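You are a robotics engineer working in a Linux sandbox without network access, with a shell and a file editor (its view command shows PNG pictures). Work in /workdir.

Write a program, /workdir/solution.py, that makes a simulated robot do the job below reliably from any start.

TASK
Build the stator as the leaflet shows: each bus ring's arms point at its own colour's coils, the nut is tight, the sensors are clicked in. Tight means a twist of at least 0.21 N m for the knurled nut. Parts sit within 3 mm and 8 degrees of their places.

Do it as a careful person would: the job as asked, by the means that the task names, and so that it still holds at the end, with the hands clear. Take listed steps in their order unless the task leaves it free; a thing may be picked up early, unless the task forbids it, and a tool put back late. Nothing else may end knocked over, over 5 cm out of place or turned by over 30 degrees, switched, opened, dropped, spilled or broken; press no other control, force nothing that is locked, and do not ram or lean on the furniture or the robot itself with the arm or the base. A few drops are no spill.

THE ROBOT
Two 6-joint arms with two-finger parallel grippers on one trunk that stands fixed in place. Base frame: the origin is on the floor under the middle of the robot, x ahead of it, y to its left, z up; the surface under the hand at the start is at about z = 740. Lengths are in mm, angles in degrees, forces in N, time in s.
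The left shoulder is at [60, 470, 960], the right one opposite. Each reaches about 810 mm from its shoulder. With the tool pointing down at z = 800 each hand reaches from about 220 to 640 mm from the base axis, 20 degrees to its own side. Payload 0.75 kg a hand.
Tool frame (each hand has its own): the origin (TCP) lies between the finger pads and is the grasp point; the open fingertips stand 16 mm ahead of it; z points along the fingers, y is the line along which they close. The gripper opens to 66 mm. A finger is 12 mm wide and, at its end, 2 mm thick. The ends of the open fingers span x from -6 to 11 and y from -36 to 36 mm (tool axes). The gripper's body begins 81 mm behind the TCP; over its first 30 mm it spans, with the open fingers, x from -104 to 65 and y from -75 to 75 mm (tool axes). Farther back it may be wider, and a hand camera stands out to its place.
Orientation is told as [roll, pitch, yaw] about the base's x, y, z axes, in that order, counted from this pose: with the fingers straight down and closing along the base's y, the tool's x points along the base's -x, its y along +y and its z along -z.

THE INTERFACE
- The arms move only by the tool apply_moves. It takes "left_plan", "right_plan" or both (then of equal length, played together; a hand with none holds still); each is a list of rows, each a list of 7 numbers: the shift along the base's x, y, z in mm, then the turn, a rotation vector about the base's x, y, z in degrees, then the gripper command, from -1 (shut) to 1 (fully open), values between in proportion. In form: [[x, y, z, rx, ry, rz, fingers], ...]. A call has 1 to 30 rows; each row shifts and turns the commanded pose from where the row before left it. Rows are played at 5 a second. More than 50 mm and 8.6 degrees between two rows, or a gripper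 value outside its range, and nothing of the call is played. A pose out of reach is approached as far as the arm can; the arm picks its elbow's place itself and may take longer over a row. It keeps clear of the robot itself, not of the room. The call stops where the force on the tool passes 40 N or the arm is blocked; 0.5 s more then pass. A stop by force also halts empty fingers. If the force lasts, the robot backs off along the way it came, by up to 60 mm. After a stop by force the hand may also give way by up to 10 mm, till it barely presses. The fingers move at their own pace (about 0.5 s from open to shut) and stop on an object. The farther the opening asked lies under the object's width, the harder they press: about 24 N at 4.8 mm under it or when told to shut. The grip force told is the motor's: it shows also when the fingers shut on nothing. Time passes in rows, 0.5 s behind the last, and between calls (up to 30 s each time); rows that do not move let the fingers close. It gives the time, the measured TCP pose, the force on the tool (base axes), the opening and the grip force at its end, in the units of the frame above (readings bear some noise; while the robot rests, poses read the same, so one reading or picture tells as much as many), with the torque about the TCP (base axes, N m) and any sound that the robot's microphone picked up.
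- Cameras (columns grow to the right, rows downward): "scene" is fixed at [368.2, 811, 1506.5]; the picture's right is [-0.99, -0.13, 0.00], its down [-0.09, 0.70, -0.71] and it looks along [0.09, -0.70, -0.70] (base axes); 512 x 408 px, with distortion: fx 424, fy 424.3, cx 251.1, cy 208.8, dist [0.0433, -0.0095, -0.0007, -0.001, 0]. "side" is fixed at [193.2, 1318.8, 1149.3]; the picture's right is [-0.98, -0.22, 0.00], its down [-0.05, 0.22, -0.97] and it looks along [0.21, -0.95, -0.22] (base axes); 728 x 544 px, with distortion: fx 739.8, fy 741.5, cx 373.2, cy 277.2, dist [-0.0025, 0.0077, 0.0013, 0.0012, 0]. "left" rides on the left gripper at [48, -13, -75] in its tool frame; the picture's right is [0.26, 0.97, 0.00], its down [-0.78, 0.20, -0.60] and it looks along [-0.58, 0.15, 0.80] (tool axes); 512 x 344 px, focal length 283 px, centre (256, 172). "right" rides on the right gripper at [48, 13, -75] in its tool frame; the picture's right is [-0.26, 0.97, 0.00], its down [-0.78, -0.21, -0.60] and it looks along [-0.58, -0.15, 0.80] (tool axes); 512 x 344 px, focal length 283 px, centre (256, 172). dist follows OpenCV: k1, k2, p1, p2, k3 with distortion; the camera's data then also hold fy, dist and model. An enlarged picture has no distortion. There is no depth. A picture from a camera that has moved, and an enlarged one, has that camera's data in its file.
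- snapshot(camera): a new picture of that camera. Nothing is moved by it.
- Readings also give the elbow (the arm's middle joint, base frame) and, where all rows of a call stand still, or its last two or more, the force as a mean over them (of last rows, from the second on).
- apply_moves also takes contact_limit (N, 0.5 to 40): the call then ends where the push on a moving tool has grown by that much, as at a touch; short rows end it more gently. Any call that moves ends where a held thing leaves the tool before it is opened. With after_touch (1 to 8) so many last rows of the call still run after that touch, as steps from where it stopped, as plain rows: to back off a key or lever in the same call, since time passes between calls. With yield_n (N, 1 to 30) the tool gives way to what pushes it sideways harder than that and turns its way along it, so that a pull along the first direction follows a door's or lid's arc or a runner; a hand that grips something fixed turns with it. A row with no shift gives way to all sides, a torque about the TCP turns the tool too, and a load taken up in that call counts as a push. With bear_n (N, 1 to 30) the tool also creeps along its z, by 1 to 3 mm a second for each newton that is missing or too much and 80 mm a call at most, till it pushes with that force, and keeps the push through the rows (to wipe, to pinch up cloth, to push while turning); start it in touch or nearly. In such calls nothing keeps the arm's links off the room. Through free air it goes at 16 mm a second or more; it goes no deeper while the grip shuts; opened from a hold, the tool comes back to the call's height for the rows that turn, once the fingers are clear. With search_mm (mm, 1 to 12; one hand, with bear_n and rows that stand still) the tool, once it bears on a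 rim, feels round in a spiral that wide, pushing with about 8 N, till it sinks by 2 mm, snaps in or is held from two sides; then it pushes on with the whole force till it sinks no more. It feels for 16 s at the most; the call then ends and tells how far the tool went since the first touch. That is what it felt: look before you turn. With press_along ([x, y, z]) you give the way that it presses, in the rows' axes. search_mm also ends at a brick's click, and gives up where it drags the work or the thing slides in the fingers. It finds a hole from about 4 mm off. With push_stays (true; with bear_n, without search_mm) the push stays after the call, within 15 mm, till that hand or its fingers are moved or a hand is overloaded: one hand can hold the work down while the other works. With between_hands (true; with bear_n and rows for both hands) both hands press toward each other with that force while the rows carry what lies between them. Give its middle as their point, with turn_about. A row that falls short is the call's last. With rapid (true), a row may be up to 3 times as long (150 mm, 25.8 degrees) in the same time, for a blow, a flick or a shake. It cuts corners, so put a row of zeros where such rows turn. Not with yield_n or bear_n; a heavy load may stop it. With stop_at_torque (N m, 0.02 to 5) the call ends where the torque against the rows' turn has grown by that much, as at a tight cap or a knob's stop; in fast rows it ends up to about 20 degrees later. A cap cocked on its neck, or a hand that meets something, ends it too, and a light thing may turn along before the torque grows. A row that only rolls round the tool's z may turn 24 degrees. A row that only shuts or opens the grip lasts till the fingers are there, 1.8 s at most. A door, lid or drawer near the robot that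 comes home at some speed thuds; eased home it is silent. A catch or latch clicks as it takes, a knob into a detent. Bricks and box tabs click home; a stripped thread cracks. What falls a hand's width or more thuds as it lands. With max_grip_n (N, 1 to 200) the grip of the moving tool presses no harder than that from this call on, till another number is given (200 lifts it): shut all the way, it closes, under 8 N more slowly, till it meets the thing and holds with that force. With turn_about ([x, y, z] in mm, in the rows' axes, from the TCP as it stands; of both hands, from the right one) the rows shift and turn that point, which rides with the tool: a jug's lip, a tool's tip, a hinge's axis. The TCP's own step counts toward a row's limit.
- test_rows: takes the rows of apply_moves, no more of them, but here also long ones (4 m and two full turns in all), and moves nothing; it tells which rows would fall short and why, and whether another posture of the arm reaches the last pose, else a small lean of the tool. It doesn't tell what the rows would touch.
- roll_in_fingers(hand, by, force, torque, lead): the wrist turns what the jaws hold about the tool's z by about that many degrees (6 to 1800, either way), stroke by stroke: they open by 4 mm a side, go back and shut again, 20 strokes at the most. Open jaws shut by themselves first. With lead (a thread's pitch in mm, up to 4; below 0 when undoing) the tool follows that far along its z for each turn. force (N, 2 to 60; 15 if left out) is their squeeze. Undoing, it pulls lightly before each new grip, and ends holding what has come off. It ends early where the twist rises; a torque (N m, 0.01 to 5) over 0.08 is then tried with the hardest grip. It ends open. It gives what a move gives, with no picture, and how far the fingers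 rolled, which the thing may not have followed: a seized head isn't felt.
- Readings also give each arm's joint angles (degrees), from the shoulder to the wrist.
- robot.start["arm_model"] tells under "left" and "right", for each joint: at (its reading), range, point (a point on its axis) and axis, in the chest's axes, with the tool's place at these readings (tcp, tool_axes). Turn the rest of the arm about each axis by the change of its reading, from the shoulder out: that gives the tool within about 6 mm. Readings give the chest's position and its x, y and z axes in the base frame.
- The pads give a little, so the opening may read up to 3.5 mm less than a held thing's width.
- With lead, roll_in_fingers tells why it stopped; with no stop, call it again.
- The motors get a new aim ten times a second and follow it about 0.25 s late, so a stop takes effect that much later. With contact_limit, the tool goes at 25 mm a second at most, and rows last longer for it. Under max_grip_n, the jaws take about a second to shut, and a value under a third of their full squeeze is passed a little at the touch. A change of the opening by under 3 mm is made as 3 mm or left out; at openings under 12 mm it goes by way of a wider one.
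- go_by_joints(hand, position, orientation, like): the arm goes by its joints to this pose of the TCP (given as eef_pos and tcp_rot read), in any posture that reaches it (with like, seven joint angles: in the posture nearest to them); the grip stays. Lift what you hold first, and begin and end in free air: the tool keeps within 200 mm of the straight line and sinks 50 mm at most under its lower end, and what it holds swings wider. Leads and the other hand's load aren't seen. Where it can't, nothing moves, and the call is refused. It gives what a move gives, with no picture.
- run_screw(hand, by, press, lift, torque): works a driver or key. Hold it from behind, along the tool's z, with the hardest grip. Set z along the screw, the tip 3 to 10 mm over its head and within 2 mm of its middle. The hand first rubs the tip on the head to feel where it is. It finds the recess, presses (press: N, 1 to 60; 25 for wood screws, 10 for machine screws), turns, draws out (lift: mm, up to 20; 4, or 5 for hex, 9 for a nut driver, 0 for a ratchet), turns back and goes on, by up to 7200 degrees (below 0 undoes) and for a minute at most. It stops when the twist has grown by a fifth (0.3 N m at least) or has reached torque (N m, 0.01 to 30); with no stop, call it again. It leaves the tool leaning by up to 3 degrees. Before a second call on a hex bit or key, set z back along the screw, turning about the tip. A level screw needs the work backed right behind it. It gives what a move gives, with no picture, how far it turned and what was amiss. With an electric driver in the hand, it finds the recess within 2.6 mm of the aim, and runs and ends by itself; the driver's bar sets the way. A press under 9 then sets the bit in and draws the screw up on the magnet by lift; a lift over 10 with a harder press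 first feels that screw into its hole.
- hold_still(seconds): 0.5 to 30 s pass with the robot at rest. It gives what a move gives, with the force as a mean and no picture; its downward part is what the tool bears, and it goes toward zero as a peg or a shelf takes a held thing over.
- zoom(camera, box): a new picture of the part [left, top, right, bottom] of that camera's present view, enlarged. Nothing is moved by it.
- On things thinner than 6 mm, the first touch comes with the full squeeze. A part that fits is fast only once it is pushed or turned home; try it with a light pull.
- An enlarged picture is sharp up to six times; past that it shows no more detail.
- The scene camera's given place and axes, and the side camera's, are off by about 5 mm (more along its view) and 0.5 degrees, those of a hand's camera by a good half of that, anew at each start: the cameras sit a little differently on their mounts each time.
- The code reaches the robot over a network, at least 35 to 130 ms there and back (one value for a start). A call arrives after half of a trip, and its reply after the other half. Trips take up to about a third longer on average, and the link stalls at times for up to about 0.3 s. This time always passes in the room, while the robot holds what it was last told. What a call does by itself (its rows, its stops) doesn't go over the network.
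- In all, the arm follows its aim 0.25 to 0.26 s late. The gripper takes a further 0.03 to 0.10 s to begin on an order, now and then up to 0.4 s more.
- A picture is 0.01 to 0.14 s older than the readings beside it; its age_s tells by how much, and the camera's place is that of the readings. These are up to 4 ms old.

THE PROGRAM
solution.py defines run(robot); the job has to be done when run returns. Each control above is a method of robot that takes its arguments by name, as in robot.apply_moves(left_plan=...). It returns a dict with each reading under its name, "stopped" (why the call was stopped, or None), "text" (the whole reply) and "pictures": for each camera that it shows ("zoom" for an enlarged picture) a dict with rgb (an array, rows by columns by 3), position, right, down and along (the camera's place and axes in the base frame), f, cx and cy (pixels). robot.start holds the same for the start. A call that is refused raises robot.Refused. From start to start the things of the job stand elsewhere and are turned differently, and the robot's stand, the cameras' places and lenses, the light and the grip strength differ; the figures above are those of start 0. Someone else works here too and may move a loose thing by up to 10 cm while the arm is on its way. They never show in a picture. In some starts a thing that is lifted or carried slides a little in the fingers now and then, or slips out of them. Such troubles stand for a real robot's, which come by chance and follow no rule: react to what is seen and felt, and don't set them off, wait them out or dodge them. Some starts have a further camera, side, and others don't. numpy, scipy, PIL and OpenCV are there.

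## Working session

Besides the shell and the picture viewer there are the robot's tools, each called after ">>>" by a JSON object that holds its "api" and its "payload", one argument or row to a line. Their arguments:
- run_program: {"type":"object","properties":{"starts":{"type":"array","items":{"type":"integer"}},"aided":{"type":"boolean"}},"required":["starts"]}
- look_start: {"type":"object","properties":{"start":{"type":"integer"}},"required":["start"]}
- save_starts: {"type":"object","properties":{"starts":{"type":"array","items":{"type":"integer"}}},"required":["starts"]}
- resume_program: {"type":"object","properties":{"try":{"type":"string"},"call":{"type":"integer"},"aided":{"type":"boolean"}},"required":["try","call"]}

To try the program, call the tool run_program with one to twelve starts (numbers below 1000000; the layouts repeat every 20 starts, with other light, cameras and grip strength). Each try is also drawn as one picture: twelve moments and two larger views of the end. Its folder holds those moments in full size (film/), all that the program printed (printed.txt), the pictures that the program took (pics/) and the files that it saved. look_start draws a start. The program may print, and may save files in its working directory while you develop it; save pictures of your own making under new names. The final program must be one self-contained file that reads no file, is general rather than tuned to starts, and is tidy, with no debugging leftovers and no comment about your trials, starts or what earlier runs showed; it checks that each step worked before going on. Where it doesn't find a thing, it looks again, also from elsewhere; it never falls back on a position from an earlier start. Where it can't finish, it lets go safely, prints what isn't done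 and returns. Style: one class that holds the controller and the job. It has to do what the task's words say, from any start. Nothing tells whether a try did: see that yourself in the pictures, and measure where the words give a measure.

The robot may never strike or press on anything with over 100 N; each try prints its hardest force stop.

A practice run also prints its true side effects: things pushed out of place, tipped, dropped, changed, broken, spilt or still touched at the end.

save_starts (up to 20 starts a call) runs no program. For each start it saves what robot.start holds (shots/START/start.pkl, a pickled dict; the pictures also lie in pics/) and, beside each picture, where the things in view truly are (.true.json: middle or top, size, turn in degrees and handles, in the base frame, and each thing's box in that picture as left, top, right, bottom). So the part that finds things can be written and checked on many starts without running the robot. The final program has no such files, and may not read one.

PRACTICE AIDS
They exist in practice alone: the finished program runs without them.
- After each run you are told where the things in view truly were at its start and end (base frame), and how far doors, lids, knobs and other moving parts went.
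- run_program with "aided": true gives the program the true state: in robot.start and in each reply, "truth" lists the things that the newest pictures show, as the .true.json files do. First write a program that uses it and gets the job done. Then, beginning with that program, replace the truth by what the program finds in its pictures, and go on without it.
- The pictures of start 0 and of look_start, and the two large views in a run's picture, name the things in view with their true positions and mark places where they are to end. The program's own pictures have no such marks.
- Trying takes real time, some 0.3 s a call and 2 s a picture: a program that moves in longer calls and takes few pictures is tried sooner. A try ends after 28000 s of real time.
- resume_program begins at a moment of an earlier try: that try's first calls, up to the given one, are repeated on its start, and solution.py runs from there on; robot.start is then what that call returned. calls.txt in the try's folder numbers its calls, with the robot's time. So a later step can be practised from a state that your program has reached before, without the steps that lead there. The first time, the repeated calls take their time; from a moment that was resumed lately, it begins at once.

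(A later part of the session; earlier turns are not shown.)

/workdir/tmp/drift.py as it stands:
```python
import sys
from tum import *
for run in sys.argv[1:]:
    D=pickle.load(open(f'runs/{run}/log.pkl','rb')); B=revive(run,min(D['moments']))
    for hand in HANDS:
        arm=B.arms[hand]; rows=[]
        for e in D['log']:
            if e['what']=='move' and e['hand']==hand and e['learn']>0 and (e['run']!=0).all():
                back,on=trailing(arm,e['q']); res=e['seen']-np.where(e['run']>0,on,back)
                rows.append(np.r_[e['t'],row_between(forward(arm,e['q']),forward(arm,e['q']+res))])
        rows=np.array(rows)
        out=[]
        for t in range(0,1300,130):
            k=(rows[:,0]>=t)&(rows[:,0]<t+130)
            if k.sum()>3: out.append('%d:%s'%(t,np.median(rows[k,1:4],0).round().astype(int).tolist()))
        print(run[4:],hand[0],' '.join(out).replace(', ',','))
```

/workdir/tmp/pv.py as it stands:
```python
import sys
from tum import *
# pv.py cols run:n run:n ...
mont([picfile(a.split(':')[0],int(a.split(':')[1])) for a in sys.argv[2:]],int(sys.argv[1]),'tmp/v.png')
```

>>> {"api": "run_program", "payload": {
  "starts": [83,90,91,92,93,94,95,96,97,98,99,100]
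}}

```text
start 83: the program ran to its end; ended at 1114 s after 688 calls; force stops 0; side effects: none; picture: runs/032_start83/film.png
truly, at the start (base frame, mm): stator back iron middle [455.0, 136.0, 789.0], turned -92.0 degrees; red coil middle [464.0, 307.0, 752.0], turned -72.0 degrees; red coil middle [552.0, -3.0, 752.0], turned 76.0 degrees; yellow coil middle [299.0, 305.0, 752.0], turned -99.0 degrees; yellow coil middle [455.0, -121.0, 752.0], turned -64.0 degrees; blue coil middle [471.0, 464.0, 752.0], turned -111.0 degrees; blue coil middle [362.0, -263.0, 752.0], turned 28.0 degrees; red coil middle [373.0, 418.0, 752.0], turned -63.0 degrees; red coil middle [360.0, -120.0, 752.0], turned -105.0 degrees; yellow coil middle [444.0, 384.0, 752.0], turned 110.0 degrees; yellow coil middle [379.0, -18.0, 752.0], turned -88.0 degrees; blue coil middle [477.0, 550.0, 752.0], turned -152.0 degrees; blue coil middle [450.0, -38.0, 752.0], turned -70.0 degrees; red bus ring middle [577.0, 417.0, 744.0], turned -79.0 degrees; yellow bus ring middle [650.0, 545.0, 744.0], turned -113.0 degrees; blue bus ring middle [592.0, 287.0, 744.0], turned -108.0 degrees
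truly, at the end (base frame, mm): stator back iron middle [434.0, 157.0, 789.0], turned -89.0 degrees; red coil middle [390.0, 173.0, 766.0], turned 76.0 degrees; red coil middle [513.0, 175.0, 766.0], turned -74.0 degrees; yellow coil middle [437.0, 96.0, 766.0], turned 166.0 degrees; yellow coil middle [467.0, 219.0, 766.0], turned -14.0 degrees; blue coil middle [469.0, 97.0, 766.0], turned -164.0 degrees; blue coil middle [407.0, 201.0, 766.0], turned 46.0 degrees; red coil middle [514.0, 143.0, 766.0], turned -104.0 degrees; red coil middle [391.0, 140.0, 766.0], turned 106.0 degrees; yellow coil middle [497.0, 203.0, 766.0], turned -44.0 degrees; yellow coil middle [408.0, 112.0, 766.0], turned 136.0 degrees; blue coil middle [498.0, 114.0, 766.0], turned -133.0 degrees; blue coil middle [434.0, 219.0, 766.0], turned 16.0 degrees; red bus ring middle [452.0, 158.0, 787.0], turned 89.0 degrees; yellow bus ring middle [452.0, 157.0, 796.0], turned -32.0 degrees; blue bus ring middle [452.0, 157.0, 805.0], turned -153.0 degrees
The stator is built.
END seated 20 pics 105 cpu 174

start 90: the program ran to its end; ended at 1159 s after 722 calls; force stops 0; side effects: none; picture: runs/032_start90/film.png
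truly, at the start (base frame, mm): stator back iron middle [516.0, 144.0, 789.0], turned -85.0 degrees; red coil middle [471.0, 318.0, 752.0], turned -75.0 degrees; red coil middle [469.0, -101.0, 752.0], turned -57.0 degrees; yellow coil middle [389.0, 304.0, 752.0], turned -92.0 degrees; yellow coil middle [295.0, -77.0, 752.0], turned -103.0 degrees; blue coil middle [360.0, 594.0, 752.0], turned 1.0 degrees; blue coil middle [359.0, -196.0, 752.0], turned -17.0 degrees; red coil middle [315.0, 412.0, 752.0], turned 177.0 degrees; red coil middle [489.0, -239.0, 752.0], turned -78.0 degrees; yellow coil middle [381.0, 407.0, 752.0], turned -95.0 degrees; yellow coil middle [296.0, 84.0, 752.0], turned -102.0 degrees; blue coil middle [447.0, 500.0, 752.0], turned -110.0 degrees; blue coil middle [393.0, -36.0, 752.0], turned -45.0 degrees; red bus ring middle [586.0, 440.0, 744.0], turned -75.0 degrees; yellow bus ring middle [631.0, 538.0, 744.0], turned -100.0 degrees; blue bus ring middle [582.0, 338.0, 744.0], turned -86.0 degrees
truly, at the end (base frame, mm): stator back iron middle [431.0, 168.0, 789.0], turned -85.0 degrees; red coil middle [387.0, 180.0, 766.0], turned 80.0 degrees; red coil middle [512.0, 158.0, 766.0], turned -100.0 degrees; yellow coil middle [438.0, 107.0, 766.0], turned 170.0 degrees; yellow coil middle [460.0, 232.0, 766.0], turned -10.0 degrees; blue coil middle [498.0, 128.0, 766.0], turned -130.0 degrees; blue coil middle [400.0, 210.0, 766.0], turned 50.0 degrees; red coil middle [390.0, 148.0, 766.0], turned 110.0 degrees; red coil middle [509.0, 191.0, 766.0], turned -70.0 degrees; yellow coil middle [490.0, 218.0, 766.0], turned -40.0 degrees; yellow coil middle [408.0, 121.0, 766.0], turned 140.0 degrees; blue coil middle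 [471.0, 109.0, 766.0], turned -160.0 degrees; blue coil middle [428.0, 229.0, 766.0], turned 20.0 degrees; red bus ring middle [449.0, 169.0, 787.0], turned 93.0 degrees; yellow bus ring middle [449.0, 169.0, 796.0], turned -28.0 degrees; blue bus ring middle [449.0, 169.0, 805.0], turned -149.0 degrees
The stator is built.
END seated 20 pics 106 cpu 185

start 91: the program ran to its end; ended at 1399 s after 802 calls; force stops 0; side effects: none; picture: runs/032_start91/film.png
truly, at the start (base frame, mm): stator back iron middle [515.0, 48.0, 789.0], turned -87.0 degrees; red coil middle [474.0, 188.0, 752.0], turned 23.0 degrees; red coil middle [482.0, -175.0, 752.0], turned 126.0 degrees; yellow coil middle [363.0, 198.0, 752.0], turned -74.0 degrees; yellow coil middle [318.0, -70.0, 752.0], turned -179.0 degrees; blue coil middle [448.0, 508.0, 752.0], turned -7.0 degrees; blue coil middle [342.0, -343.0, 752.0], turned -148.0 degrees; red coil middle [307.0, 293.0, 752.0], turned -109.0 degrees; red coil middle [432.0, -268.0, 752.0], turned -61.0 degrees; yellow coil middle [453.0, 268.0, 752.0], turned 97.0 degrees; yellow coil middle [369.0, -149.0, 752.0], turned -59.0 degrees; blue coil middle [425.0, 399.0, 752.0], turned 80.0 degrees; blue coil middle [461.0, -94.0, 752.0], turned 144.0 degrees; red bus ring middle [556.0, 310.0, 744.0], turned -67.0 degrees; yellow bus ring middle [662.0, 417.0, 744.0], turned -110.0 degrees; blue bus ring middle [592.0, 208.0, 744.0], turned 106.0 degrees
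truly, at the end (base frame, mm): stator back iron middle [405.0, 153.0, 789.0], turned -81.0 degrees; red coil middle [486.0, 149.0, 766.0], turned -96.0 degrees; red coil middle [365.0, 130.0, 766.0], turned 115.0 degrees; yellow coil middle [417.0, 93.0, 766.0], turned 174.0 degrees; yellow coil middle [429.0, 219.0, 766.0], turned -6.0 degrees; blue coil middle [474.0, 119.0, 766.0], turned -126.0 degrees; blue coil middle [372.0, 193.0, 766.0], turned 55.0 degrees; red coil middle [360.0, 162.0, 766.0], turned 85.0 degrees; red coil middle [481.0, 182.0, 766.0], turned -66.0 degrees; yellow coil middle [459.0, 207.0, 766.0], turned -36.0 degrees; yellow coil middle [386.0, 104.0, 766.0], turned 144.0 degrees; blue coil middle [449.0, 98.0, 766.0], turned -155.0 degrees; blue coil middle [396.0, 214.0, 766.0], turned 24.0 degrees; red bus ring middle [423.0, 155.0, 787.0], turned 98.0 degrees; yellow bus ring middle [423.0, 156.0, 796.0], turned -23.0 degrees; blue bus ring middle [423.0, 156.0, 805.0], turned -144.0 degrees
  64.1   TROUBLE stopped in row 2 (left hand): the held thing left the tool; the commanded pose is now the mea
 465.8   TROUBLE stopped in row 7 (right hand): the held thing left the tool; the commanded pose is now the me
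The stator is built.
END seated 20 pics 119 cpu 222

start 92: the program ran to its end; ended at 1236 s after 740 calls; force stops 0; side effects: none; picture: runs/032_start92/film.png
truly, at the start (base frame, mm): stator back iron middle [480.0, 40.0, 789.0], turned -90.0 degrees; red coil middle [470.0, 189.0, 752.0], turned -163.0 degrees; red coil middle [490.0, -213.0, 752.0], turned 97.0 degrees; yellow coil middle [297.0, 156.0, 752.0], turned -74.0 degrees; yellow coil middle [343.0, -165.0, 752.0], turned -83.0 degrees; blue coil middle [457.0, 395.0, 752.0], turned 75.0 degrees; blue coil middle [352.0, -317.0, 752.0], turned 35.0 degrees; red coil middle [337.0, 269.0, 752.0], turned -69.0 degrees; red coil middle [471.0, -297.0, 752.0], turned 150.0 degrees; yellow coil middle [517.0, 329.0, 752.0], turned 95.0 degrees; yellow coil middle [307.0, 22.0, 752.0], turned 21.0 degrees; blue coil middle [454.0, 489.0, 752.0], turned -117.0 degrees; blue coil middle [488.0, -113.0, 752.0], turned 101.0 degrees; red bus ring middle [614.0, 312.0, 744.0], turned 177.0 degrees; yellow bus ring middle [576.0, 456.0, 744.0], turned 106.0 degrees; blue bus ring middle [581.0, 182.0, 744.0], turned -89.0 degrees
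truly, at the end (base frame, mm): stator back iron middle [414.0, 110.0, 789.0], turned -85.0 degrees; red coil middle [370.0, 123.0, 766.0], turned 80.0 degrees; red coil middle [491.0, 134.0, 766.0], turned -70.0 degrees; yellow coil middle [473.0, 160.0, 766.0], turned -40.0 degrees; yellow coil middle [443.0, 174.0, 766.0], turned -10.0 degrees; blue coil middle [454.0, 52.0, 766.0], turned -159.0 degrees; blue coil middle [384.0, 153.0, 766.0], turned 50.0 degrees; red coil middle [495.0, 101.0, 766.0], turned -100.0 degrees; red coil middle [372.0, 90.0, 766.0], turned 110.0 degrees; yellow coil middle [421.0, 49.0, 766.0], turned 170.0 degrees; yellow coil middle [391.0, 64.0, 766.0], turned 140.0 degrees; blue coil middle [481.0, 71.0, 766.0], turned -130.0 degrees; blue coil middle [410.0, 171.0, 766.0], turned 20.0 degrees; red bus ring middle [432.0, 112.0, 787.0], turned -87.0 degrees; yellow bus ring middle [432.0, 112.0, 796.0], turned -28.0 degrees; blue bus ring middle [432.0, 112.0, 805.0], turned 31.0 degrees
The stator is built.
END seated 20 pics 109 cpu 175

start 93: the program ran to its end; ended at 1226 s after 687 calls; force stops 0; side effects: none; picture: runs/032_start93/film.png
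truly, at the start (base frame, mm): stator back iron middle [465.0, 240.0, 789.0], turned -88.0 degrees; red coil middle [467.0, 380.0, 752.0], turned -167.0 degrees; red coil middle [502.0, 6.0, 752.0], turned -20.0 degrees; yellow coil middle [396.0, 387.0, 752.0], turned 0.0 degrees; yellow coil middle [418.0, 3.0, 752.0], turned -56.0 degrees; blue coil middle [448.0, 593.0, 752.0], turned 30.0 degrees; blue coil middle [313.0, 3.0, 752.0], turned 113.0 degrees; red coil middle [374.0, 461.0, 752.0], turned 144.0 degrees; red coil middle [487.0, -64.0, 752.0], turned -90.0 degrees; yellow coil middle [481.0, 474.0, 752.0], turned -159.0 degrees; yellow coil middle [339.0, 79.0, 752.0], turned -126.0 degrees; blue coil middle [325.0, 572.0, 752.0], turned 67.0 degrees; blue coil middle [460.0, 99.0, 752.0], turned -129.0 degrees; red bus ring middle [577.0, 509.0, 744.0], turned -39.0 degrees; yellow bus ring middle [587.0, 687.0, 744.0], turned 167.0 degrees; blue bus ring middle [585.0, 384.0, 744.0], turned -88.0 degrees
truly, at the end (base frame, mm): stator back iron middle [465.0, 240.0, 789.0], turned -88.0 degrees; red coil middle [421.0, 256.0, 766.0], turned 77.0 degrees; red coil middle [544.0, 227.0, 766.0], turned -103.0 degrees; yellow coil middle [526.0, 287.0, 766.0], turned -43.0 degrees; yellow coil middle [467.0, 180.0, 766.0], turned 167.0 degrees; blue coil middle [465.0, 302.0, 766.0], turned 16.0 degrees; blue coil middle [528.0, 197.0, 766.0], turned -133.0 degrees; red coil middle [421.0, 223.0, 766.0], turned 107.0 degrees; red coil middle [543.0, 259.0, 766.0], turned -73.0 degrees; yellow coil middle [439.0, 195.0, 766.0], turned 137.0 degrees; yellow coil middle [497.0, 302.0, 766.0], turned -13.0 degrees; blue coil middle [436.0, 285.0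, 766.0], turned 47.0 degrees; blue coil middle [500.0, 180.0, 766.0], turned -163.0 degrees; red bus ring middle [483.0, 241.0, 787.0], turned 89.0 degrees; yellow bus ring middle [483.0, 241.0, 796.0], turned -31.0 degrees; blue bus ring middle [483.0, 241.0, 805.0], turned -152.0 degrees
The stator is built.
END seated 20 pics 111 cpu 282

start 94: the program ran to its end; ended at 1257 s after 748 calls; force stops 1, the hardest at 40 N; side effects: none; picture: runs/032_start94/film.png
truly, at the start (base frame, mm): stator back iron middle [557.0, 52.0, 789.0], turned -95.0 degrees; red coil middle [477.0, 203.0, 752.0], turned -74.0 degrees; red coil middle [556.0, -103.0, 752.0], turned 106.0 degrees; yellow coil middle [324.0, 113.0, 752.0], turned -122.0 degrees; yellow coil middle [396.0, -179.0, 752.0], turned 178.0 degrees; blue coil middle [478.0, 380.0, 752.0], turned -86.0 degrees; blue coil middle [412.0, -277.0, 752.0], turned 95.0 degrees; red coil middle [297.0, 287.0, 752.0], turned 86.0 degrees; red coil middle [501.0, -199.0, 752.0], turned 78.0 degrees; yellow coil middle [419.0, 282.0, 752.0], turned 95.0 degrees; yellow coil middle [364.0, -4.0, 752.0], turned 72.0 degrees; blue coil middle [409.0, 439.0, 752.0], turned -1.0 degrees; blue coil middle [484.0, -128.0, 752.0], turned 133.0 degrees; red bus ring middle [635.0, 286.0, 744.0], turned -97.0 degrees; yellow bus ring middle [627.0, 421.0, 744.0], turned -13.0 degrees; blue bus ring middle [568.0, 210.0, 744.0], turned -87.0 degrees
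truly, at the end (base frame, mm): stator back iron middle [432.0, 188.0, 789.0], turned -86.0 degrees; red coil middle [390.0, 169.0, 766.0], turned 109.0 degrees; red coil middle [513.0, 178.0, 766.0], turned -101.0 degrees; yellow coil middle [492.0, 237.0, 766.0], turned -41.0 degrees; yellow coil middle [462.0, 252.0, 766.0], turned -11.0 degrees; blue coil middle [470.0, 130.0, 766.0], turned -161.0 degrees; blue coil middle [403.0, 231.0, 766.0], turned 49.0 degrees; red coil middle [388.0, 202.0, 766.0], turned 79.0 degrees; red coil middle [510.0, 211.0, 766.0], turned -71.0 degrees; yellow coil middle [409.0, 142.0, 766.0], turned 139.0 degrees; yellow coil middle [438.0, 128.0, 766.0], turned 169.0 degrees; blue coil middle [499.0, 148.0, 766.0], turned -131.0 degrees; blue coil middle [430.0, 249.0, 766.0], turned 20.0 degrees; red bus ring middle [450.0, 190.0, 787.0], turned -88.0 degrees; yellow bus ring middle [450.0, 190.0, 796.0], turned 151.0 degrees; blue bus ring middle [450.0, 190.0, 805.0], turned 30.0 degrees
 189.3   TROUBLE stopped in row 28 (left hand): the force on the tool passed its limit at 40 N (the readings a
1227.4   TROUBLE the part has shifted in the fingers
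1229.2   TROUBLE there is no room to put the part down
1230.6   TROUBLE there is no room to put the part down
Not fitted: 3 x sensor
END seated 17 pics 106 cpu 176

start 95: the program ran to its end; ended at 1152 s after 682 calls; force stops 0; side effects: none; picture: runs/032_start95/film.png
truly, at the start (base frame, mm): stator back iron middle [436.0, 145.0, 789.0], turned -93.0 degrees; red coil middle [445.0, 289.0, 752.0], turned -87.0 degrees; red coil middle [577.0, -64.0, 752.0], turned 100.0 degrees; yellow coil middle [335.0, 294.0, 752.0], turned -71.0 degrees; yellow coil middle [394.0, -91.0, 752.0], turned -71.0 degrees; blue coil middle [445.0, 473.0, 752.0], turned 8.0 degrees; blue coil middle [315.0, -179.0, 752.0], turned -73.0 degrees; red coil middle [323.0, 411.0, 752.0], turned -113.0 degrees; red coil middle [400.0, -220.0, 752.0], turned -115.0 degrees; yellow coil middle [443.0, 358.0, 752.0], turned 116.0 degrees; yellow coil middle [342.0, 0.0, 752.0], turned 173.0 degrees; blue coil middle [382.0, 567.0, 752.0], turned 135.0 degrees; blue coil middle [497.0, -2.0, 752.0], turned -177.0 degrees; red bus ring middle [550.0, 455.0, 744.0], turned -78.0 degrees; yellow bus ring middle [514.0, 600.0, 744.0], turned 12.0 degrees; blue bus ring middle [589.0, 301.0, 744.0], turned -100.0 degrees
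truly, at the end (base frame, mm): stator back iron middle [436.0, 145.0, 789.0], turned -93.0 degrees; red coil middle [393.0, 163.0, 766.0], turned 73.0 degrees; red coil middle [514.0, 125.0, 766.0], turned -108.0 degrees; yellow coil middle [500.0, 187.0, 766.0], turned -47.0 degrees; yellow coil middle [407.0, 102.0, 766.0], turned 132.0 degrees; blue coil middle [496.0, 97.0, 766.0], turned -138.0 degrees; blue coil middle [411.0, 191.0, 766.0], turned 43.0 degrees; red coil middle [391.0, 130.0, 766.0], turned 102.0 degrees; red coil middle [515.0, 158.0, 766.0], turned -78.0 degrees; yellow coil middle [473.0, 204.0, 766.0], turned -18.0 degrees; yellow coil middle [434.0, 84.0, 766.0], turned 163.0 degrees; blue coil middle [468.0, 82.0, 766.0], turned -167.0 degrees; blue coil middle [440.0, 206.0, 766.0], turned 12.0 degrees; red bus ring middle [454.0, 144.0, 787.0], turned 86.0 degrees; yellow bus ring middle [454.0, 144.0, 796.0], turned 145.0 degrees; blue bus ring middle [454.0, 144.0, 805.0], turned -156.0 degrees
The stator is built.
END seated 20 pics 101 cpu 148

start 96: the program ran to its end; ended at 1160 s after 712 calls; force stops 0; side effects: none; picture: runs/032_start96/film.png
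truly, at the start (base frame, mm): stator back iron middle [484.0, 225.0, 789.0], turned -80.0 degrees; red coil middle [448.0, 388.0, 752.0], turned -79.0 degrees; red coil middle [574.0, 26.0, 752.0], turned 120.0 degrees; yellow coil middle [350.0, 417.0, 752.0], turned -79.0 degrees; yellow coil middle [350.0, -13.0, 752.0], turned -115.0 degrees; blue coil middle [472.0, 571.0, 752.0], turned 0.0 degrees; blue coil middle [306.0, -99.0, 752.0], turned 121.0 degrees; red coil middle [369.0, 491.0, 752.0], turned -98.0 degrees; red coil middle [429.0, -64.0, 752.0], turned -92.0 degrees; yellow coil middle [451.0, 455.0, 752.0], turned 81.0 degrees; yellow coil middle [375.0, 61.0, 752.0], turned -68.0 degrees; blue coil middle [307.0, 593.0, 752.0], turned 61.0 degrees; blue coil middle [482.0, 39.0, 752.0], turned -112.0 degrees; red bus ring middle [575.0, 515.0, 744.0], turned 105.0 degrees; yellow bus ring middle [658.0, 634.0, 744.0], turned 79.0 degrees; blue bus ring middle [547.0, 395.0, 744.0], turned 96.0 degrees
truly, at the end (base frame, mm): stator back iron middle [484.0, 225.0, 789.0], turned -80.0 degrees; red coil middle [439.0, 234.0, 766.0], turned 85.0 degrees; red coil middle [565.0, 223.0, 766.0], turned -95.0 degrees; yellow coil middle [508.0, 291.0, 766.0], turned -5.0 degrees; yellow coil middle [465.0, 177.0, 766.0], turned 145.0 degrees; blue coil middle [528.0, 171.0, 766.0], turned -155.0 degrees; blue coil middle [450.0, 265.0, 766.0], turned 55.0 degrees; red coil middle [444.0, 202.0, 766.0], turned 115.0 degrees; red coil middle [559.0, 255.0, 766.0], turned -65.0 degrees; yellow coil middle [539.0, 281.0, 766.0], turned -35.0 degrees; yellow coil middle [496.0, 166.0, 766.0], turned 175.0 degrees; blue coil middle [554.0, 192.0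, 766.0], turned -125.0 degrees; blue coil middle [475.0, 286.0, 766.0], turned 25.0 degrees; red bus ring middle [502.0, 228.0, 787.0], turned -82.0 degrees; yellow bus ring middle [502.0, 228.0, 796.0], turned 157.0 degrees; blue bus ring middle [502.0, 228.0, 805.0], turned 36.0 degrees
The stator is built.
END seated 20 pics 103 cpu 198

start 97: the program ran to its end; ended at 1241 s after 755 calls; force stops 0; side effects: none; picture: runs/032_start97/film.png
truly, at the start (base frame, mm): stator back iron middle [462.0, 235.0, 789.0], turned -93.0 degrees; red coil middle [443.0, 404.0, 752.0], turned -72.0 degrees; red coil middle [457.0, 0.0, 752.0], turned 76.0 degrees; yellow coil middle [301.0, 374.0, 752.0], turned 133.0 degrees; yellow coil middle [303.0, -4.0, 752.0], turned -79.0 degrees; blue coil middle [464.0, 671.0, 752.0], turned 146.0 degrees; blue coil middle [433.0, -170.0, 752.0], turned 56.0 degrees; red coil middle [324.0, 487.0, 752.0], turned -139.0 degrees; red coil middle [433.0, -71.0, 752.0], turned -116.0 degrees; yellow coil middle [474.0, 498.0, 752.0], turned 80.0 degrees; yellow coil middle [386.0, 62.0, 752.0], turned -109.0 degrees; blue coil middle [435.0, 565.0, 752.0], turned -6.0 degrees; blue coil middle [511.0, 69.0, 752.0], turned 106.0 degrees; red bus ring middle [584.0, 489.0, 744.0], turned 65.0 degrees; yellow bus ring middle [610.0, 623.0, 744.0], turned 134.0 degrees; blue bus ring middle [595.0, 385.0, 744.0], turned 93.0 degrees
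truly, at the end (base frame, mm): stator back iron middle [462.0, 235.0, 789.0], turned -93.0 degrees; red coil middle [419.0, 253.0, 766.0], turned 72.0 degrees; red coil middle [540.0, 215.0, 766.0], turned -108.0 degrees; yellow coil middle [433.0, 192.0, 766.0], turned 132.0 degrees; yellow coil middle [461.0, 174.0, 766.0], turned 163.0 degrees; blue coil middle [493.0, 172.0, 766.0], turned -168.0 degrees; blue coil middle [437.0, 281.0, 766.0], turned 42.0 degrees; red coil middle [417.0, 220.0, 766.0], turned 102.0 degrees; red coil middle [542.0, 248.0, 766.0], turned -78.0 degrees; yellow coil middle [499.0, 294.0, 766.0], turned -18.0 degrees; yellow coil middle [526.0, 277.0, 766.0], turned -48.0 degrees; blue coil middle [522.0, 187.0, 766.0], turned -138.0 degrees; blue coil middle [467.0, 296.0, 766.0], turned 12.0 degrees; red bus ring middle [480.0, 234.0, 787.0], turned -95.0 degrees; yellow bus ring middle [480.0, 234.0, 796.0], turned -36.0 degrees; blue bus ring middle [480.0, 234.0, 805.0], turned 23.0 degrees
 465.5   TROUBLE stopped in row 1 (right hand): the held thing left the tool; the commanded pose is now the me
 507.6   TROUBLE stopped in row 2 (left hand): the held thing left the tool; the commanded pose is now the mea
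 530.1   TROUBLE stopped in row 7 (left hand): the held thing left the tool; the commanded pose is now the mea
 575.3   TROUBLE stopped in row 6 (left hand): the held thing left the tool; the commanded pose is now the mea
The stator is built.
END seated 20 pics 119 cpu 279

start 98: the program ran to its end; ended at 1159 s after 709 calls; force stops 0; side effects: none; picture: runs/032_start98/film.png
truly, at the start (base frame, mm): stator back iron middle [514.0, 238.0, 789.0], turned -91.0 degrees; red coil middle [447.0, 412.0, 752.0], turned 180.0 degrees; red coil middle [527.0, -4.0, 752.0], turned -165.0 degrees; yellow coil middle [300.0, 371.0, 752.0], turned 1.0 degrees; yellow coil middle [341.0, 4.0, 752.0], turned 93.0 degrees; blue coil middle [494.0, 614.0, 752.0], turned -134.0 degrees; blue coil middle [364.0, -123.0, 752.0], turned -132.0 degrees; red coil middle [336.0, 465.0, 752.0], turned -99.0 degrees; red coil middle [457.0, -81.0, 752.0], turned 44.0 degrees; yellow coil middle [412.0, 520.0, 752.0], turned 62.0 degrees; yellow coil middle [309.0, 132.0, 752.0], turned -61.0 degrees; blue coil middle [395.0, 622.0, 752.0], turned 8.0 degrees; blue coil middle [487.0, 77.0, 752.0], turned -58.0 degrees; red bus ring middle [693.0, 475.0, 744.0], turned -83.0 degrees; yellow bus ring middle [541.0, 521.0, 744.0], turned -114.0 degrees; blue bus ring middle [567.0, 409.0, 744.0], turned -115.0 degrees
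truly, at the end (base frame, mm): stator back iron middle [482.0, 267.0, 789.0], turned -86.0 degrees; red coil middle [437.0, 281.0, 766.0], turned 79.0 degrees; red coil middle [562.0, 256.0, 766.0], turned -101.0 degrees; yellow coil middle [541.0, 316.0, 766.0], turned -42.0 degrees; yellow coil middle [487.0, 207.0, 766.0], turned 169.0 degrees; blue coil middle [519.0, 208.0, 766.0], turned -161.0 degrees; blue coil middle [452.0, 311.0, 766.0], turned 49.0 degrees; red coil middle [439.0, 248.0, 766.0], turned 109.0 degrees; red coil middle [559.0, 289.0, 766.0], turned -71.0 degrees; yellow coil middle [457.0, 221.0, 766.0], turned 139.0 degrees; yellow coil middle [512.0, 330.0, 766.0], turned -11.0 degrees; blue coil middle [547.0, 226.0, 766.0], turned -131.0 degrees; blue coil middle [479.0, 328.0, 766.0], turned 19.0 degrees; red bus ring middle [499.0, 269.0, 787.0], turned 92.0 degrees; yellow bus ring middle [500.0, 268.0, 796.0], turned -29.0 degrees; blue bus ring middle [499.0, 268.0, 805.0], turned 30.0 degrees
1116.5   TROUBLE the part has shifted in the fingers
The stator is built.
END seated 20 pics 110 cpu 222

start 99: the program ran to its end; ended at 1251 s after 763 calls; force stops 0; side effects: none; picture: runs/032_start99/film.png
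truly, at the start (base frame, mm): stator back iron middle [480.0, 90.0, 789.0], turned -90.0 degrees; red coil middle [440.0, 225.0, 752.0], turned -81.0 degrees; red coil middle [554.0, -72.0, 752.0], turned -158.0 degrees; yellow coil middle [308.0, 200.0, 752.0], turned -81.0 degrees; yellow coil middle [349.0, -219.0, 752.0], turned -150.0 degrees; blue coil middle [452.0, 468.0, 752.0], turned 40.0 degrees; blue coil middle [355.0, -310.0, 752.0], turned -131.0 degrees; red coil middle [446.0, 389.0, 752.0], turned -85.0 degrees; red coil middle [387.0, -129.0, 752.0], turned -11.0 degrees; yellow coil middle [434.0, 309.0, 752.0], turned 156.0 degrees; yellow coil middle [307.0, -4.0, 752.0], turned 120.0 degrees; blue coil middle [356.0, 375.0, 752.0], turned 126.0 degrees; blue coil middle [473.0, -121.0, 752.0], turned -102.0 degrees; red bus ring middle [652.0, 360.0, 744.0], turned 102.0 degrees; yellow bus ring middle [551.0, 526.0, 744.0], turned -17.0 degrees; blue bus ring middle [544.0, 280.0, 744.0], turned 91.0 degrees
truly, at the end (base frame, mm): stator back iron middle [414.0, 156.0, 789.0], turned -85.0 degrees; red coil middle [495.0, 147.0, 766.0], turned -100.0 degrees; red coil middle [492.0, 180.0, 766.0], turned -70.0 degrees; yellow coil middle [473.0, 206.0, 766.0], turned -40.0 degrees; yellow coil middle [443.0, 221.0, 766.0], turned -10.0 degrees; blue coil middle [481.0, 117.0, 766.0], turned -130.0 degrees; blue coil middle [384.0, 199.0, 766.0], turned 50.0 degrees; red coil middle [370.0, 169.0, 766.0], turned 80.0 degrees; red coil middle [373.0, 136.0, 766.0], turned 110.0 degrees; yellow coil middle [391.0, 110.0, 766.0], turned 140.0 degrees; yellow coil middle [422.0, 95.0, 766.0], turned 170.0 degrees; blue coil middle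 [454.0, 98.0, 766.0], turned -160.0 degrees; blue coil middle [411.0, 218.0, 766.0], turned 20.0 degrees; red bus ring middle [432.0, 158.0, 787.0], turned -87.0 degrees; yellow bus ring middle [432.0, 158.0, 796.0], turned 152.0 degrees; blue bus ring middle [432.0, 158.0, 805.0], turned 31.0 degrees
 435.4   TROUBLE stopped in row 1 (left hand): the held thing left the tool; the commanded pose is now the mea
The stator is built.
END seated 20 pics 114 cpu 228

start 100: the program ran to its end; ended at 1225 s after 808 calls; force stops 1, the hardest at 45 N; side effects: none; picture: runs/032_start100/film.png
truly, at the start (base frame, mm): stator back iron middle [528.0, 38.0, 789.0], turned -98.0 degrees; red coil middle [425.0, 252.0, 752.0], turned 91.0 degrees; red coil middle [458.0, -210.0, 752.0], turned 95.0 degrees; yellow coil middle [307.0, 183.0, 752.0], turned 138.0 degrees; yellow coil middle [379.0, -202.0, 752.0], turned -89.0 degrees; blue coil middle [528.0, 401.0, 752.0], turned -104.0 degrees; blue coil middle [369.0, -303.0, 752.0], turned 118.0 degrees; red coil middle [318.0, 298.0, 752.0], turned -95.0 degrees; red coil middle [445.0, -297.0, 752.0], turned -19.0 degrees; yellow coil middle [404.0, 340.0, 752.0], turned 170.0 degrees; yellow coil middle [353.0, -75.0, 752.0], turned -173.0 degrees; blue coil middle [428.0, 421.0, 752.0], turned -152.0 degrees; blue coil middle [489.0, -135.0, 752.0], turned 18.0 degrees; red bus ring middle [582.0, 296.0, 744.0], turned -109.0 degrees; yellow bus ring middle [656.0, 436.0, 744.0], turned -163.0 degrees; blue bus ring middle [528.0, 196.0, 744.0], turned 92.0 degrees
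truly, at the end (base frame, mm): stator back iron middle [409.0, 99.0, 789.0], turned -97.0 degrees; red coil middle [364.0, 88.0, 766.0], turned 98.0 degrees; red coil middle [490.0, 105.0, 766.0], turned -83.0 degrees; yellow coil middle [404.0, 38.0, 766.0], turned 158.0 degrees; yellow coil middle [451.0, 155.0, 766.0], turned -22.0 degrees; blue coil middle [436.0, 33.0, 766.0], turned -172.0 degrees; blue coil middle [466.0, 46.0, 766.0], turned -143.0 degrees; red coil middle [369.0, 120.0, 766.0], turned 68.0 degrees; red coil middle [486.0, 73.0, 766.0], turned -112.0 degrees; yellow coil middle [377.0, 58.0, 766.0], turned 128.0 degrees; yellow coil middle [477.0, 135.0, 766.0], turned -52.0 degrees; blue coil middle [419.0, 160.0, 766.0], turned 8.0 degrees; blue coil middle [388.0, 146.0, 766.0], turned 38.0 degrees; red bus ring middle [427.0, 97.0, 787.0], turned -99.0 degrees; yellow bus ring middle [427.0, 97.0, 796.0], turned -40.0 degrees; blue bus ring middle [427.0, 97.0, 805.0], turned 19.0 degrees
 121.1   TROUBLE stopped in row 3 (left hand): the force on the tool passed its limit at 45 N (the readings ar
The stator is built.
END seated 20 pics 114 cpu 176
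```

```bash
cd /workdir; tail -42 runs/032_start94/out.txt | cut -c1-200; echo ....; grep -B12 -A8 "TROUBLE stopped" runs/032_start94/out.txt | cut -c1-260; echo ....; grep -B12 -A8 "TROUBLE stopped" runs/032_start100/out.txt | cut -c1-260; echo ...; grep -B8 -A10 "TROUBLE" runs/032_start98/out.txt | cut -c1-200
```

```text
1143.4     twist -49.6 14 30.6 79.6
1144.6     twist -39.7 14 30.6 79.7
1145.8     twist -29.7 19 30.6 79.6
1147.0     twist -19.6 21 30.9 79.6
1148.2     twist -10.3 28 30.9 79.6
1149.4     twist -0.5 34 30.9 79.5
1150.6     twist 9.3 36 30.9 79.6
1153.7     sight 102 stator#0 0.55 1848 [-0.  -0.3 -0.  -0.1 -0.   0. ] 0
1153.7   view 102 left tip [448.5 182.2 857.4] seen 1 missing [('nut', None)]
1153.7     seated 102 nut#16 0.64 94 [-0.1  0.1  1.4  0.1 -0.3 -0. ] 0.88
1153.7 call 708
1153.7 HOP sensor#22 [ 632. -229.  745.] right cost 3.43 grasp 62 15.8 29.8 tilt 20 -> (array([ 548., -215.,  745.]), 'up 0.0')
1175.4     sight 103 sensor#22 0.49 83 [-0.7 -0.8 -0.2 -0.8 -0.1 -0. ] 3
1175.4   view 103 right tip [ 645.5 -231.8  783.7] seen 1 missing []
1175.4     discover 103 [ 648. -230.] sensor dark 0.39 sensor dark 0.51 tumbled [ 632. -230.  745.] up [ 1.  -0.   0.2]
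1182.7     shut right sensor#22 15.8 15.0 [-0.1 -0.3  0.6  0.2 -0.  -0. ]
1192.0     grip 104 sensor#22 0.84 46 [ 1.1  0.5 -1.6  0.4  4.7 -0.4]
1192.0   view 104 right tip [ 537.3 -191.2  768.6] seen 1 missing []
1195.2     down sensor#22 1 [ 1.5 -1.5 -0.2 -0.2 -0.2 -0.1]
1198.2 call 724
1198.2 HOP sensor#22 [ 550. -216.  745.] right cost 2.13 grasp 52 15.8 29.8 tilt 30 -> (array([400.,   0., 740.]), 'up 1.0')
1217.8     sight 105 sensor#22 0.65 93 [ 0.3 -1.  -2.   0.1 -1.5 -0.3] 9
1217.8   view 105 right tip [ 526.1 -175.7  782.7] seen 1 missing []
1217.8     discover 105 [ 543. -203.] sensor dark 0.63
1222.6     shut right sensor#22 15.8 15.3 [-1.1  0.6  0.8  0.1 -0.  -0.2]
1227.4     grip 106 sensor#22 0.74 70 [-2.4  1.2  0.2  3.1 12.6 -2.6]
1227.4   view 106 right tip [400.3  -0.1 788.8] seen 2 missing []
1227.4   TROUBLE the part has shifted in the fingers
1229.2 call 734
1229.2   TROUBLE there is no room to put the part down
1230.6 call 735
1230.6   TROUBLE there is no room to put the part down
1231.9 call 736
1231.9   TROUBLE there is no room to put the part down
1233.3 call 737
1233.3   TROUBLE there is no room to put the part down
1234.7 call 738
1234.7   TROUBLE there is no room to put the part down
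1236.0 call 739
1236.0   TROUBLE there is no room to put the part down
Not fitted: 3 x sensor
END seated 17 pics 106 cpu 176
....
 149.4     sight 16 stator#0 0.72 445 [-0.7 -1.5  0.  -0.2  0.2  0.1] 3
 149.4     sight 16 blue ring#5 0.90 216 [ 0.4 -0.1  0.1  0.1  0.1  0.1] 1
 149.4   view 16 left tip [556.9 199.9 787.8] seen 2 missing []
 154.3     shut left blue ring#5 52 50.7 [ 0.6  0.3 -1.   0.1  0.2  0.1]
 166.0     grip 17 blue ring#5 0.88 256 [ 1.   0.1 -0.5  0.  -0.3  0.2]
 166.0   view 17 left tip [702.  362.1 768.5] seen 3 missing []
 168.9     down blue ring#5 1 [-0.2  0.2  0.9 -0.  -0.   0.1]
 171.9 call 85
 171.9     way [315 170] []
 174.4     sight 18 stator#0 0.76 935 [-0.3  0.4  0.   0.1 -0.1 -0.1] 2
 174.4   view 18 left tip [520.9 108.8 810.4] seen 1 missing []
 177.2     tooth 29.5 0 [ 0.7 -0.3 -0.5 -0.2  0.1 -0. ] [ -37.    55.5   70.8  -11.5   24.1 -149.8]
 189.3   TROUBLE stopped in row 28 (left hand): the force on the tool passed its limit at 40 N (the readings are from after the stop); the commanded pose is now the measured one
 197.4   view 19 left tip [300.2 231.9 938.6] seen 5 missing []
 197.4 call 100
 197.4     way [315  60] []
 200.4     sight 20 stator#0 0.69 1049 [-0.2 -0.1  0.2 -0.2 -0.1  0.1] 3
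 200.4   view 20 left tip [450.  181.7 810.8] seen 2 missing []
 203.8     tooth 20.8 1 [ 1.2 -0.6  1.  -0.3 -0.1  0.2] [-36.3  42.8  92.2  -3.9  22.8  20.5]
 209.5     drag 5 [-7.3 -1.3  0.8  0.8  1.5  0.2] [9.0, -10.5, 0.5] 24.8 [-37.3  43.2  88.3   4.9  52.4  12.4]
 212.6     sight 21 stator#0 0.72 1209 [-3.5 -5.9  0.3 -0.1  0.   4.5] 3
....
  95.3   view 13 left tip [465.7  76.6 800.3] seen 1 missing []
  99.3     tooth 45.5 0 [-1.3  0.9  0.3  0.2  0.1 -0.2] [-51.   53.2  83.9  87.3  18.1  71.8]
 108.8     drag 9 [ 2.7  7.1 -2.5  0.9  0.9  0.8] [15.0, -5.3, -0.9] 25.5 [-48.6  49.5  76.4  -1.5  58.3 153.4]
 111.6     sight 14 stator#0 0.80 669 [-2.6 -0.6  0.8 -0.   0.2  1.2] 1
 111.6   view 14 left tip [367.4 122.8 812.4] seen 1 missing []
 111.6 call 63
 111.6     way [285  20] []
 116.6     sight 15 stator#0 0.79 929 [-0.5 -1.5 -0.7 -0.3 -0.   0.2] 2
 116.6     pocket 15 -36 0.29 {'other': 1.0}
 116.6     pocket 15 0 0.40 {'other': 1.0}
 116.6     pocket 15 36 0.43 {'other': 1.0}
 116.6   view 15 left tip [415.6 190.8 801.7] seen 2 missing []
 121.1   TROUBLE stopped in row 3 (left hand): the force on the tool passed its limit at 45 N (the readings are from after the stop); the commanded pose is now the measured one
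 128.2   view 16 left tip [243.5 285.4 941.9] seen 4 missing []
 128.2 call 73
 128.2 HOP red coil#1 [317. 301. 740.] left cost 0.00 grasp 5 42 56 tilt 0 -> ('seat', array([ 61., -16.,  14.]))
 132.8     sight 17 red coil#1 0.79 225 [-0.1  0.3  0.   0.4  0.2 -0.1] 1
 132.8   view 17 left tip [317.9 302.1 792.4] seen 3 missing []
 137.2     shut left red coil#1 42 41.1 [-0.8  0.1  0.6  0.2  0.1 -0.1]
 143.5     grip 18 red coil#1 0.64 266 [-0.1 -0.7  0.6 -0.6  0.7 -0.2]
 143.5     sight 18 stator#0 0.80 578 [-0.   0.4  0.3 -0.   0.  -0.1] 1
...
1082.8   view 104 right tip [305.6 -45.5 940.4] seen 4 missing []
1082.8 call 666
1082.8 HOP sensor#29 [514. -27. 745.] left cost 2.02 grasp 52 15.8 29.8 tilt 30 -> (array([440.,  40., 740.]), 'up 1.0')
1105.8     sight 105 sensor#29 0.71 92 [ 0.8 -0.2  0.5  0.4 -1.3  0.1] 7
1105.8   view 105 left tip [470.4 -11.1 784.6] seen 1 missing []
1109.2     shut left sensor#29 15.8 14.9 [ 0.4  1.6 -1.1 -0.  -0.1 -0.2]
1116.5     grip 106 sensor#29 0.75 68 [-0.1 -0.4  0.4 -1.1  1.2  1.7]
1116.5   view 106 left tip [439.3  42.4 786.5] seen 2 missing []
1116.5   TROUBLE the part has shifted in the fingers
1118.1 call 677
1119.7     grip 107 sensor#29 0.78 68 [-0.1  0.1  0.1  0.1 -0.   0.3]
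1119.7   view 107 left tip [461.5  40.8 789.3] seen 2 missing []
1122.2     down sensor#29 1 [-0.2 -2.1  1.1 -0.4  0.2 -0.3]
1125.2 call 684
1125.2 HOP sensor#29 [460.  37. 740.] left cost 0.17 grasp 16 15.8 29.8 tilt 0 -> ('seat', array([112.,  40.,  13.]))
1133.4     sight 108 sensor#29 0.97 71 [-1.  -0.1 -0.4 -0.2  0.3 -1.7] 1
1133.4   view 108 left tip [462.3  37.  809.6] seen 1 missing []
1137.6     shut left sensor#29 15.8 14.9 [-0.9 -1.1  2.1  0.2 -0.2 -0.3]
1144.5     grip 109 sensor#29 0.87 60 [-0.5 -0.2  1.4 -0.5  1.2 -1. ]
```

```bash
cd /workdir; python3 tmp/drift.py $(ls runs | grep ^032) | grep " l "; python3 tmp/pv.py 2 032_start94:103 032_start94:104 032_start94:105 032_start94:106
```

```text
start100 l 0:[1,-2,1] 130:[1,-1,1] 260:[1,-1,1] 390:[1,-2,1] 520:[0,-1,1] 650:[1,-1,0] 780:[1,-1,0] 910:[1,-1,1] 1040:[1,0,1] 1170:[2,-2,1]
start83 l 0:[1,-1,1] 130:[0,-1,1] 260:[1,0,1] 390:[2,-1,1] 520:[1,-1,1] 650:[0,0,1] 780:[0,-1,1] 910:[1,-1,1] 1040:[1,-1,1]
start90 l 0:[1,0,1] 130:[1,-1,1] 260:[2,0,2] 390:[2,-1,1] 520:[1,-1,2] 650:[1,-1,1] 910:[1,0,1] 1040:[1,-1,1]
start91 l 0:[1,0,1] 130:[2,-2,2] 260:[1,-1,1] 390:[1,-1,1] 520:[0,0,1] 650:[1,-1,1] 780:[1,0,1] 910:[1,-1,1] 1040:[0,-1,1] 1170:[2,-1,2]
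start92 l 0:[1,0,1] 130:[1,-1,1] 260:[1,-1,1] 390:[1,0,1] 520:[1,-1,1] 650:[2,0,0] 780:[1,-1,1] 910:[0,-1,1] 1040:[1,0,1] 1170:[1,-1,1]
start93 l 0:[1,0,0] 130:[1,-1,1] 260:[1,-1,1] 390:[1,0,1] 520:[1,-1,2] 650:[1,-1,1] 780:[1,0,1] 910:[1,0,1] 1040:[1,0,1] 1170:[0,-1,1]
start94 l 0:[1,-1,2] 130:[1,-1,1] 260:[0,0,2] 390:[1,-1,1] 520:[1,0,1] 650:[2,0,1] 780:[1,1,0] 910:[1,-1,1]
start95 l 0:[1,0,1] 130:[1,-1,1] 260:[2,0,1] 390:[1,0,1] 520:[1,0,1] 650:[1,0,1] 780:[0,-1,1] 910:[0,0,2] 1040:[0,0,1]
start96 l 0:[1,0,1] 130:[0,-1,2] 260:[1,-1,2] 390:[1,0,1] 520:[2,-1,2] 650:[0,-1,0] 910:[0,-2,1] 1040:[1,0,1]
start97 l 0:[2,0,1] 130:[1,-1,1] 260:[2,0,1] 390:[2,-1,1] 520:[1,0,1] 650:[1,0,1] 780:[1,-1,0] 910:[1,-1,1] 1040:[1,0,1] 1170:[1,0,0]
start98 l 0:[1,-1,1] 130:[1,0,1] 260:[1,0,1] 390:[1,0,1] 520:[1,0,1] 650:[1,-1,0] 780:[1,0,0] 910:[1,-1,1] 1040:[1,-1,2]
start99 l 0:[1,-1,0] 130:[0,-2,2] 260:[1,-1,1] 390:[1,-1,1] 520:[1,0,1] 650:[0,0,0] 780:[1,-1,1] 910:[1,-1,1] 1040:[0,-1,0] 1170:[0,-1,1]
```

View /workdir/tmp/v.png

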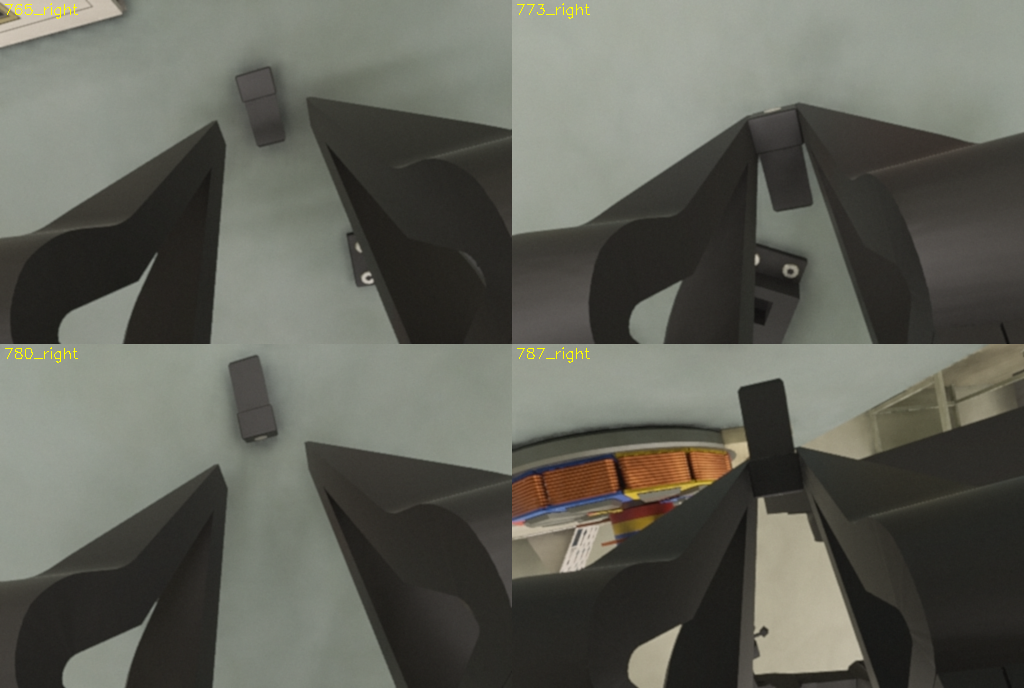

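```bash
cd /workdir && ls && wc -l dev/*.py && cat build.py && ls runs | tail -15
```

```text
build.py
dev
pics
runs
shots
solution.py
start0
tmp
    69 dev/arm.py
    40 dev/base0.py
   406 dev/cls_job.py
   150 dev/cls_move.py
   143 dev/cls_plan.py
   477 dev/cls_see.py
    82 dev/ctl0.py
   143 dev/devmain.py
    41 dev/exp1.py
    29 dev/exp2.py
    19 dev/exp3.py
    17 dev/exp4.py
    18 dev/exp5.py
    86 dev/exp6.py
    43 dev/exp7.py
    23 dev/kin.py
   126 dev/models.py
    24 dev/partsp.py
    36 dev/pfit.py
   143 dev/plan.py
   107 dev/see.py
    20 dev/statorp.py
    23 dev/util.py
   300 dev/vis.py
  2565 total
import sys,re
final='--final' in sys.argv
files=[a for a in sys.argv[1:] if not a.startswith('--')] or 'vis models arm see plan cls_see cls_move cls_plan cls_job'.split()+(['main'] if final else ['devmain'])
out=''
for f in files:
    lines=[l for l in open('dev/'+f+'.py').read().split('\n') if not l.rstrip().endswith('# dev') and not (final and l.rstrip().endswith('# log'))]
    text='\n'.join(lines).strip('\n')
    out+=('' if not out else '\n\n' if text.startswith('    ') else '\n\n\n')+text
for a in sys.argv:
    if a.startswith('--resume='):
        folder,call=a[9:].split(':'); out=out.replace('RESUME = None','RESUME = (%r, %s)'%(folder,call))
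    if a.startswith('--stop='):
        out=out.replace('STOP_AT = 99999','STOP_AT = '+a[7:])
open('tmp/built.py' if '--tmp' in sys.argv else 'solution.py','w').write(out+'\n')
031_start87
031_start88
031_start89
032_start100
032_start83
032_start90
032_start91
032_start92
032_start93
032_start94
032_start95
032_start96
032_start97
032_start98
032_start99
```

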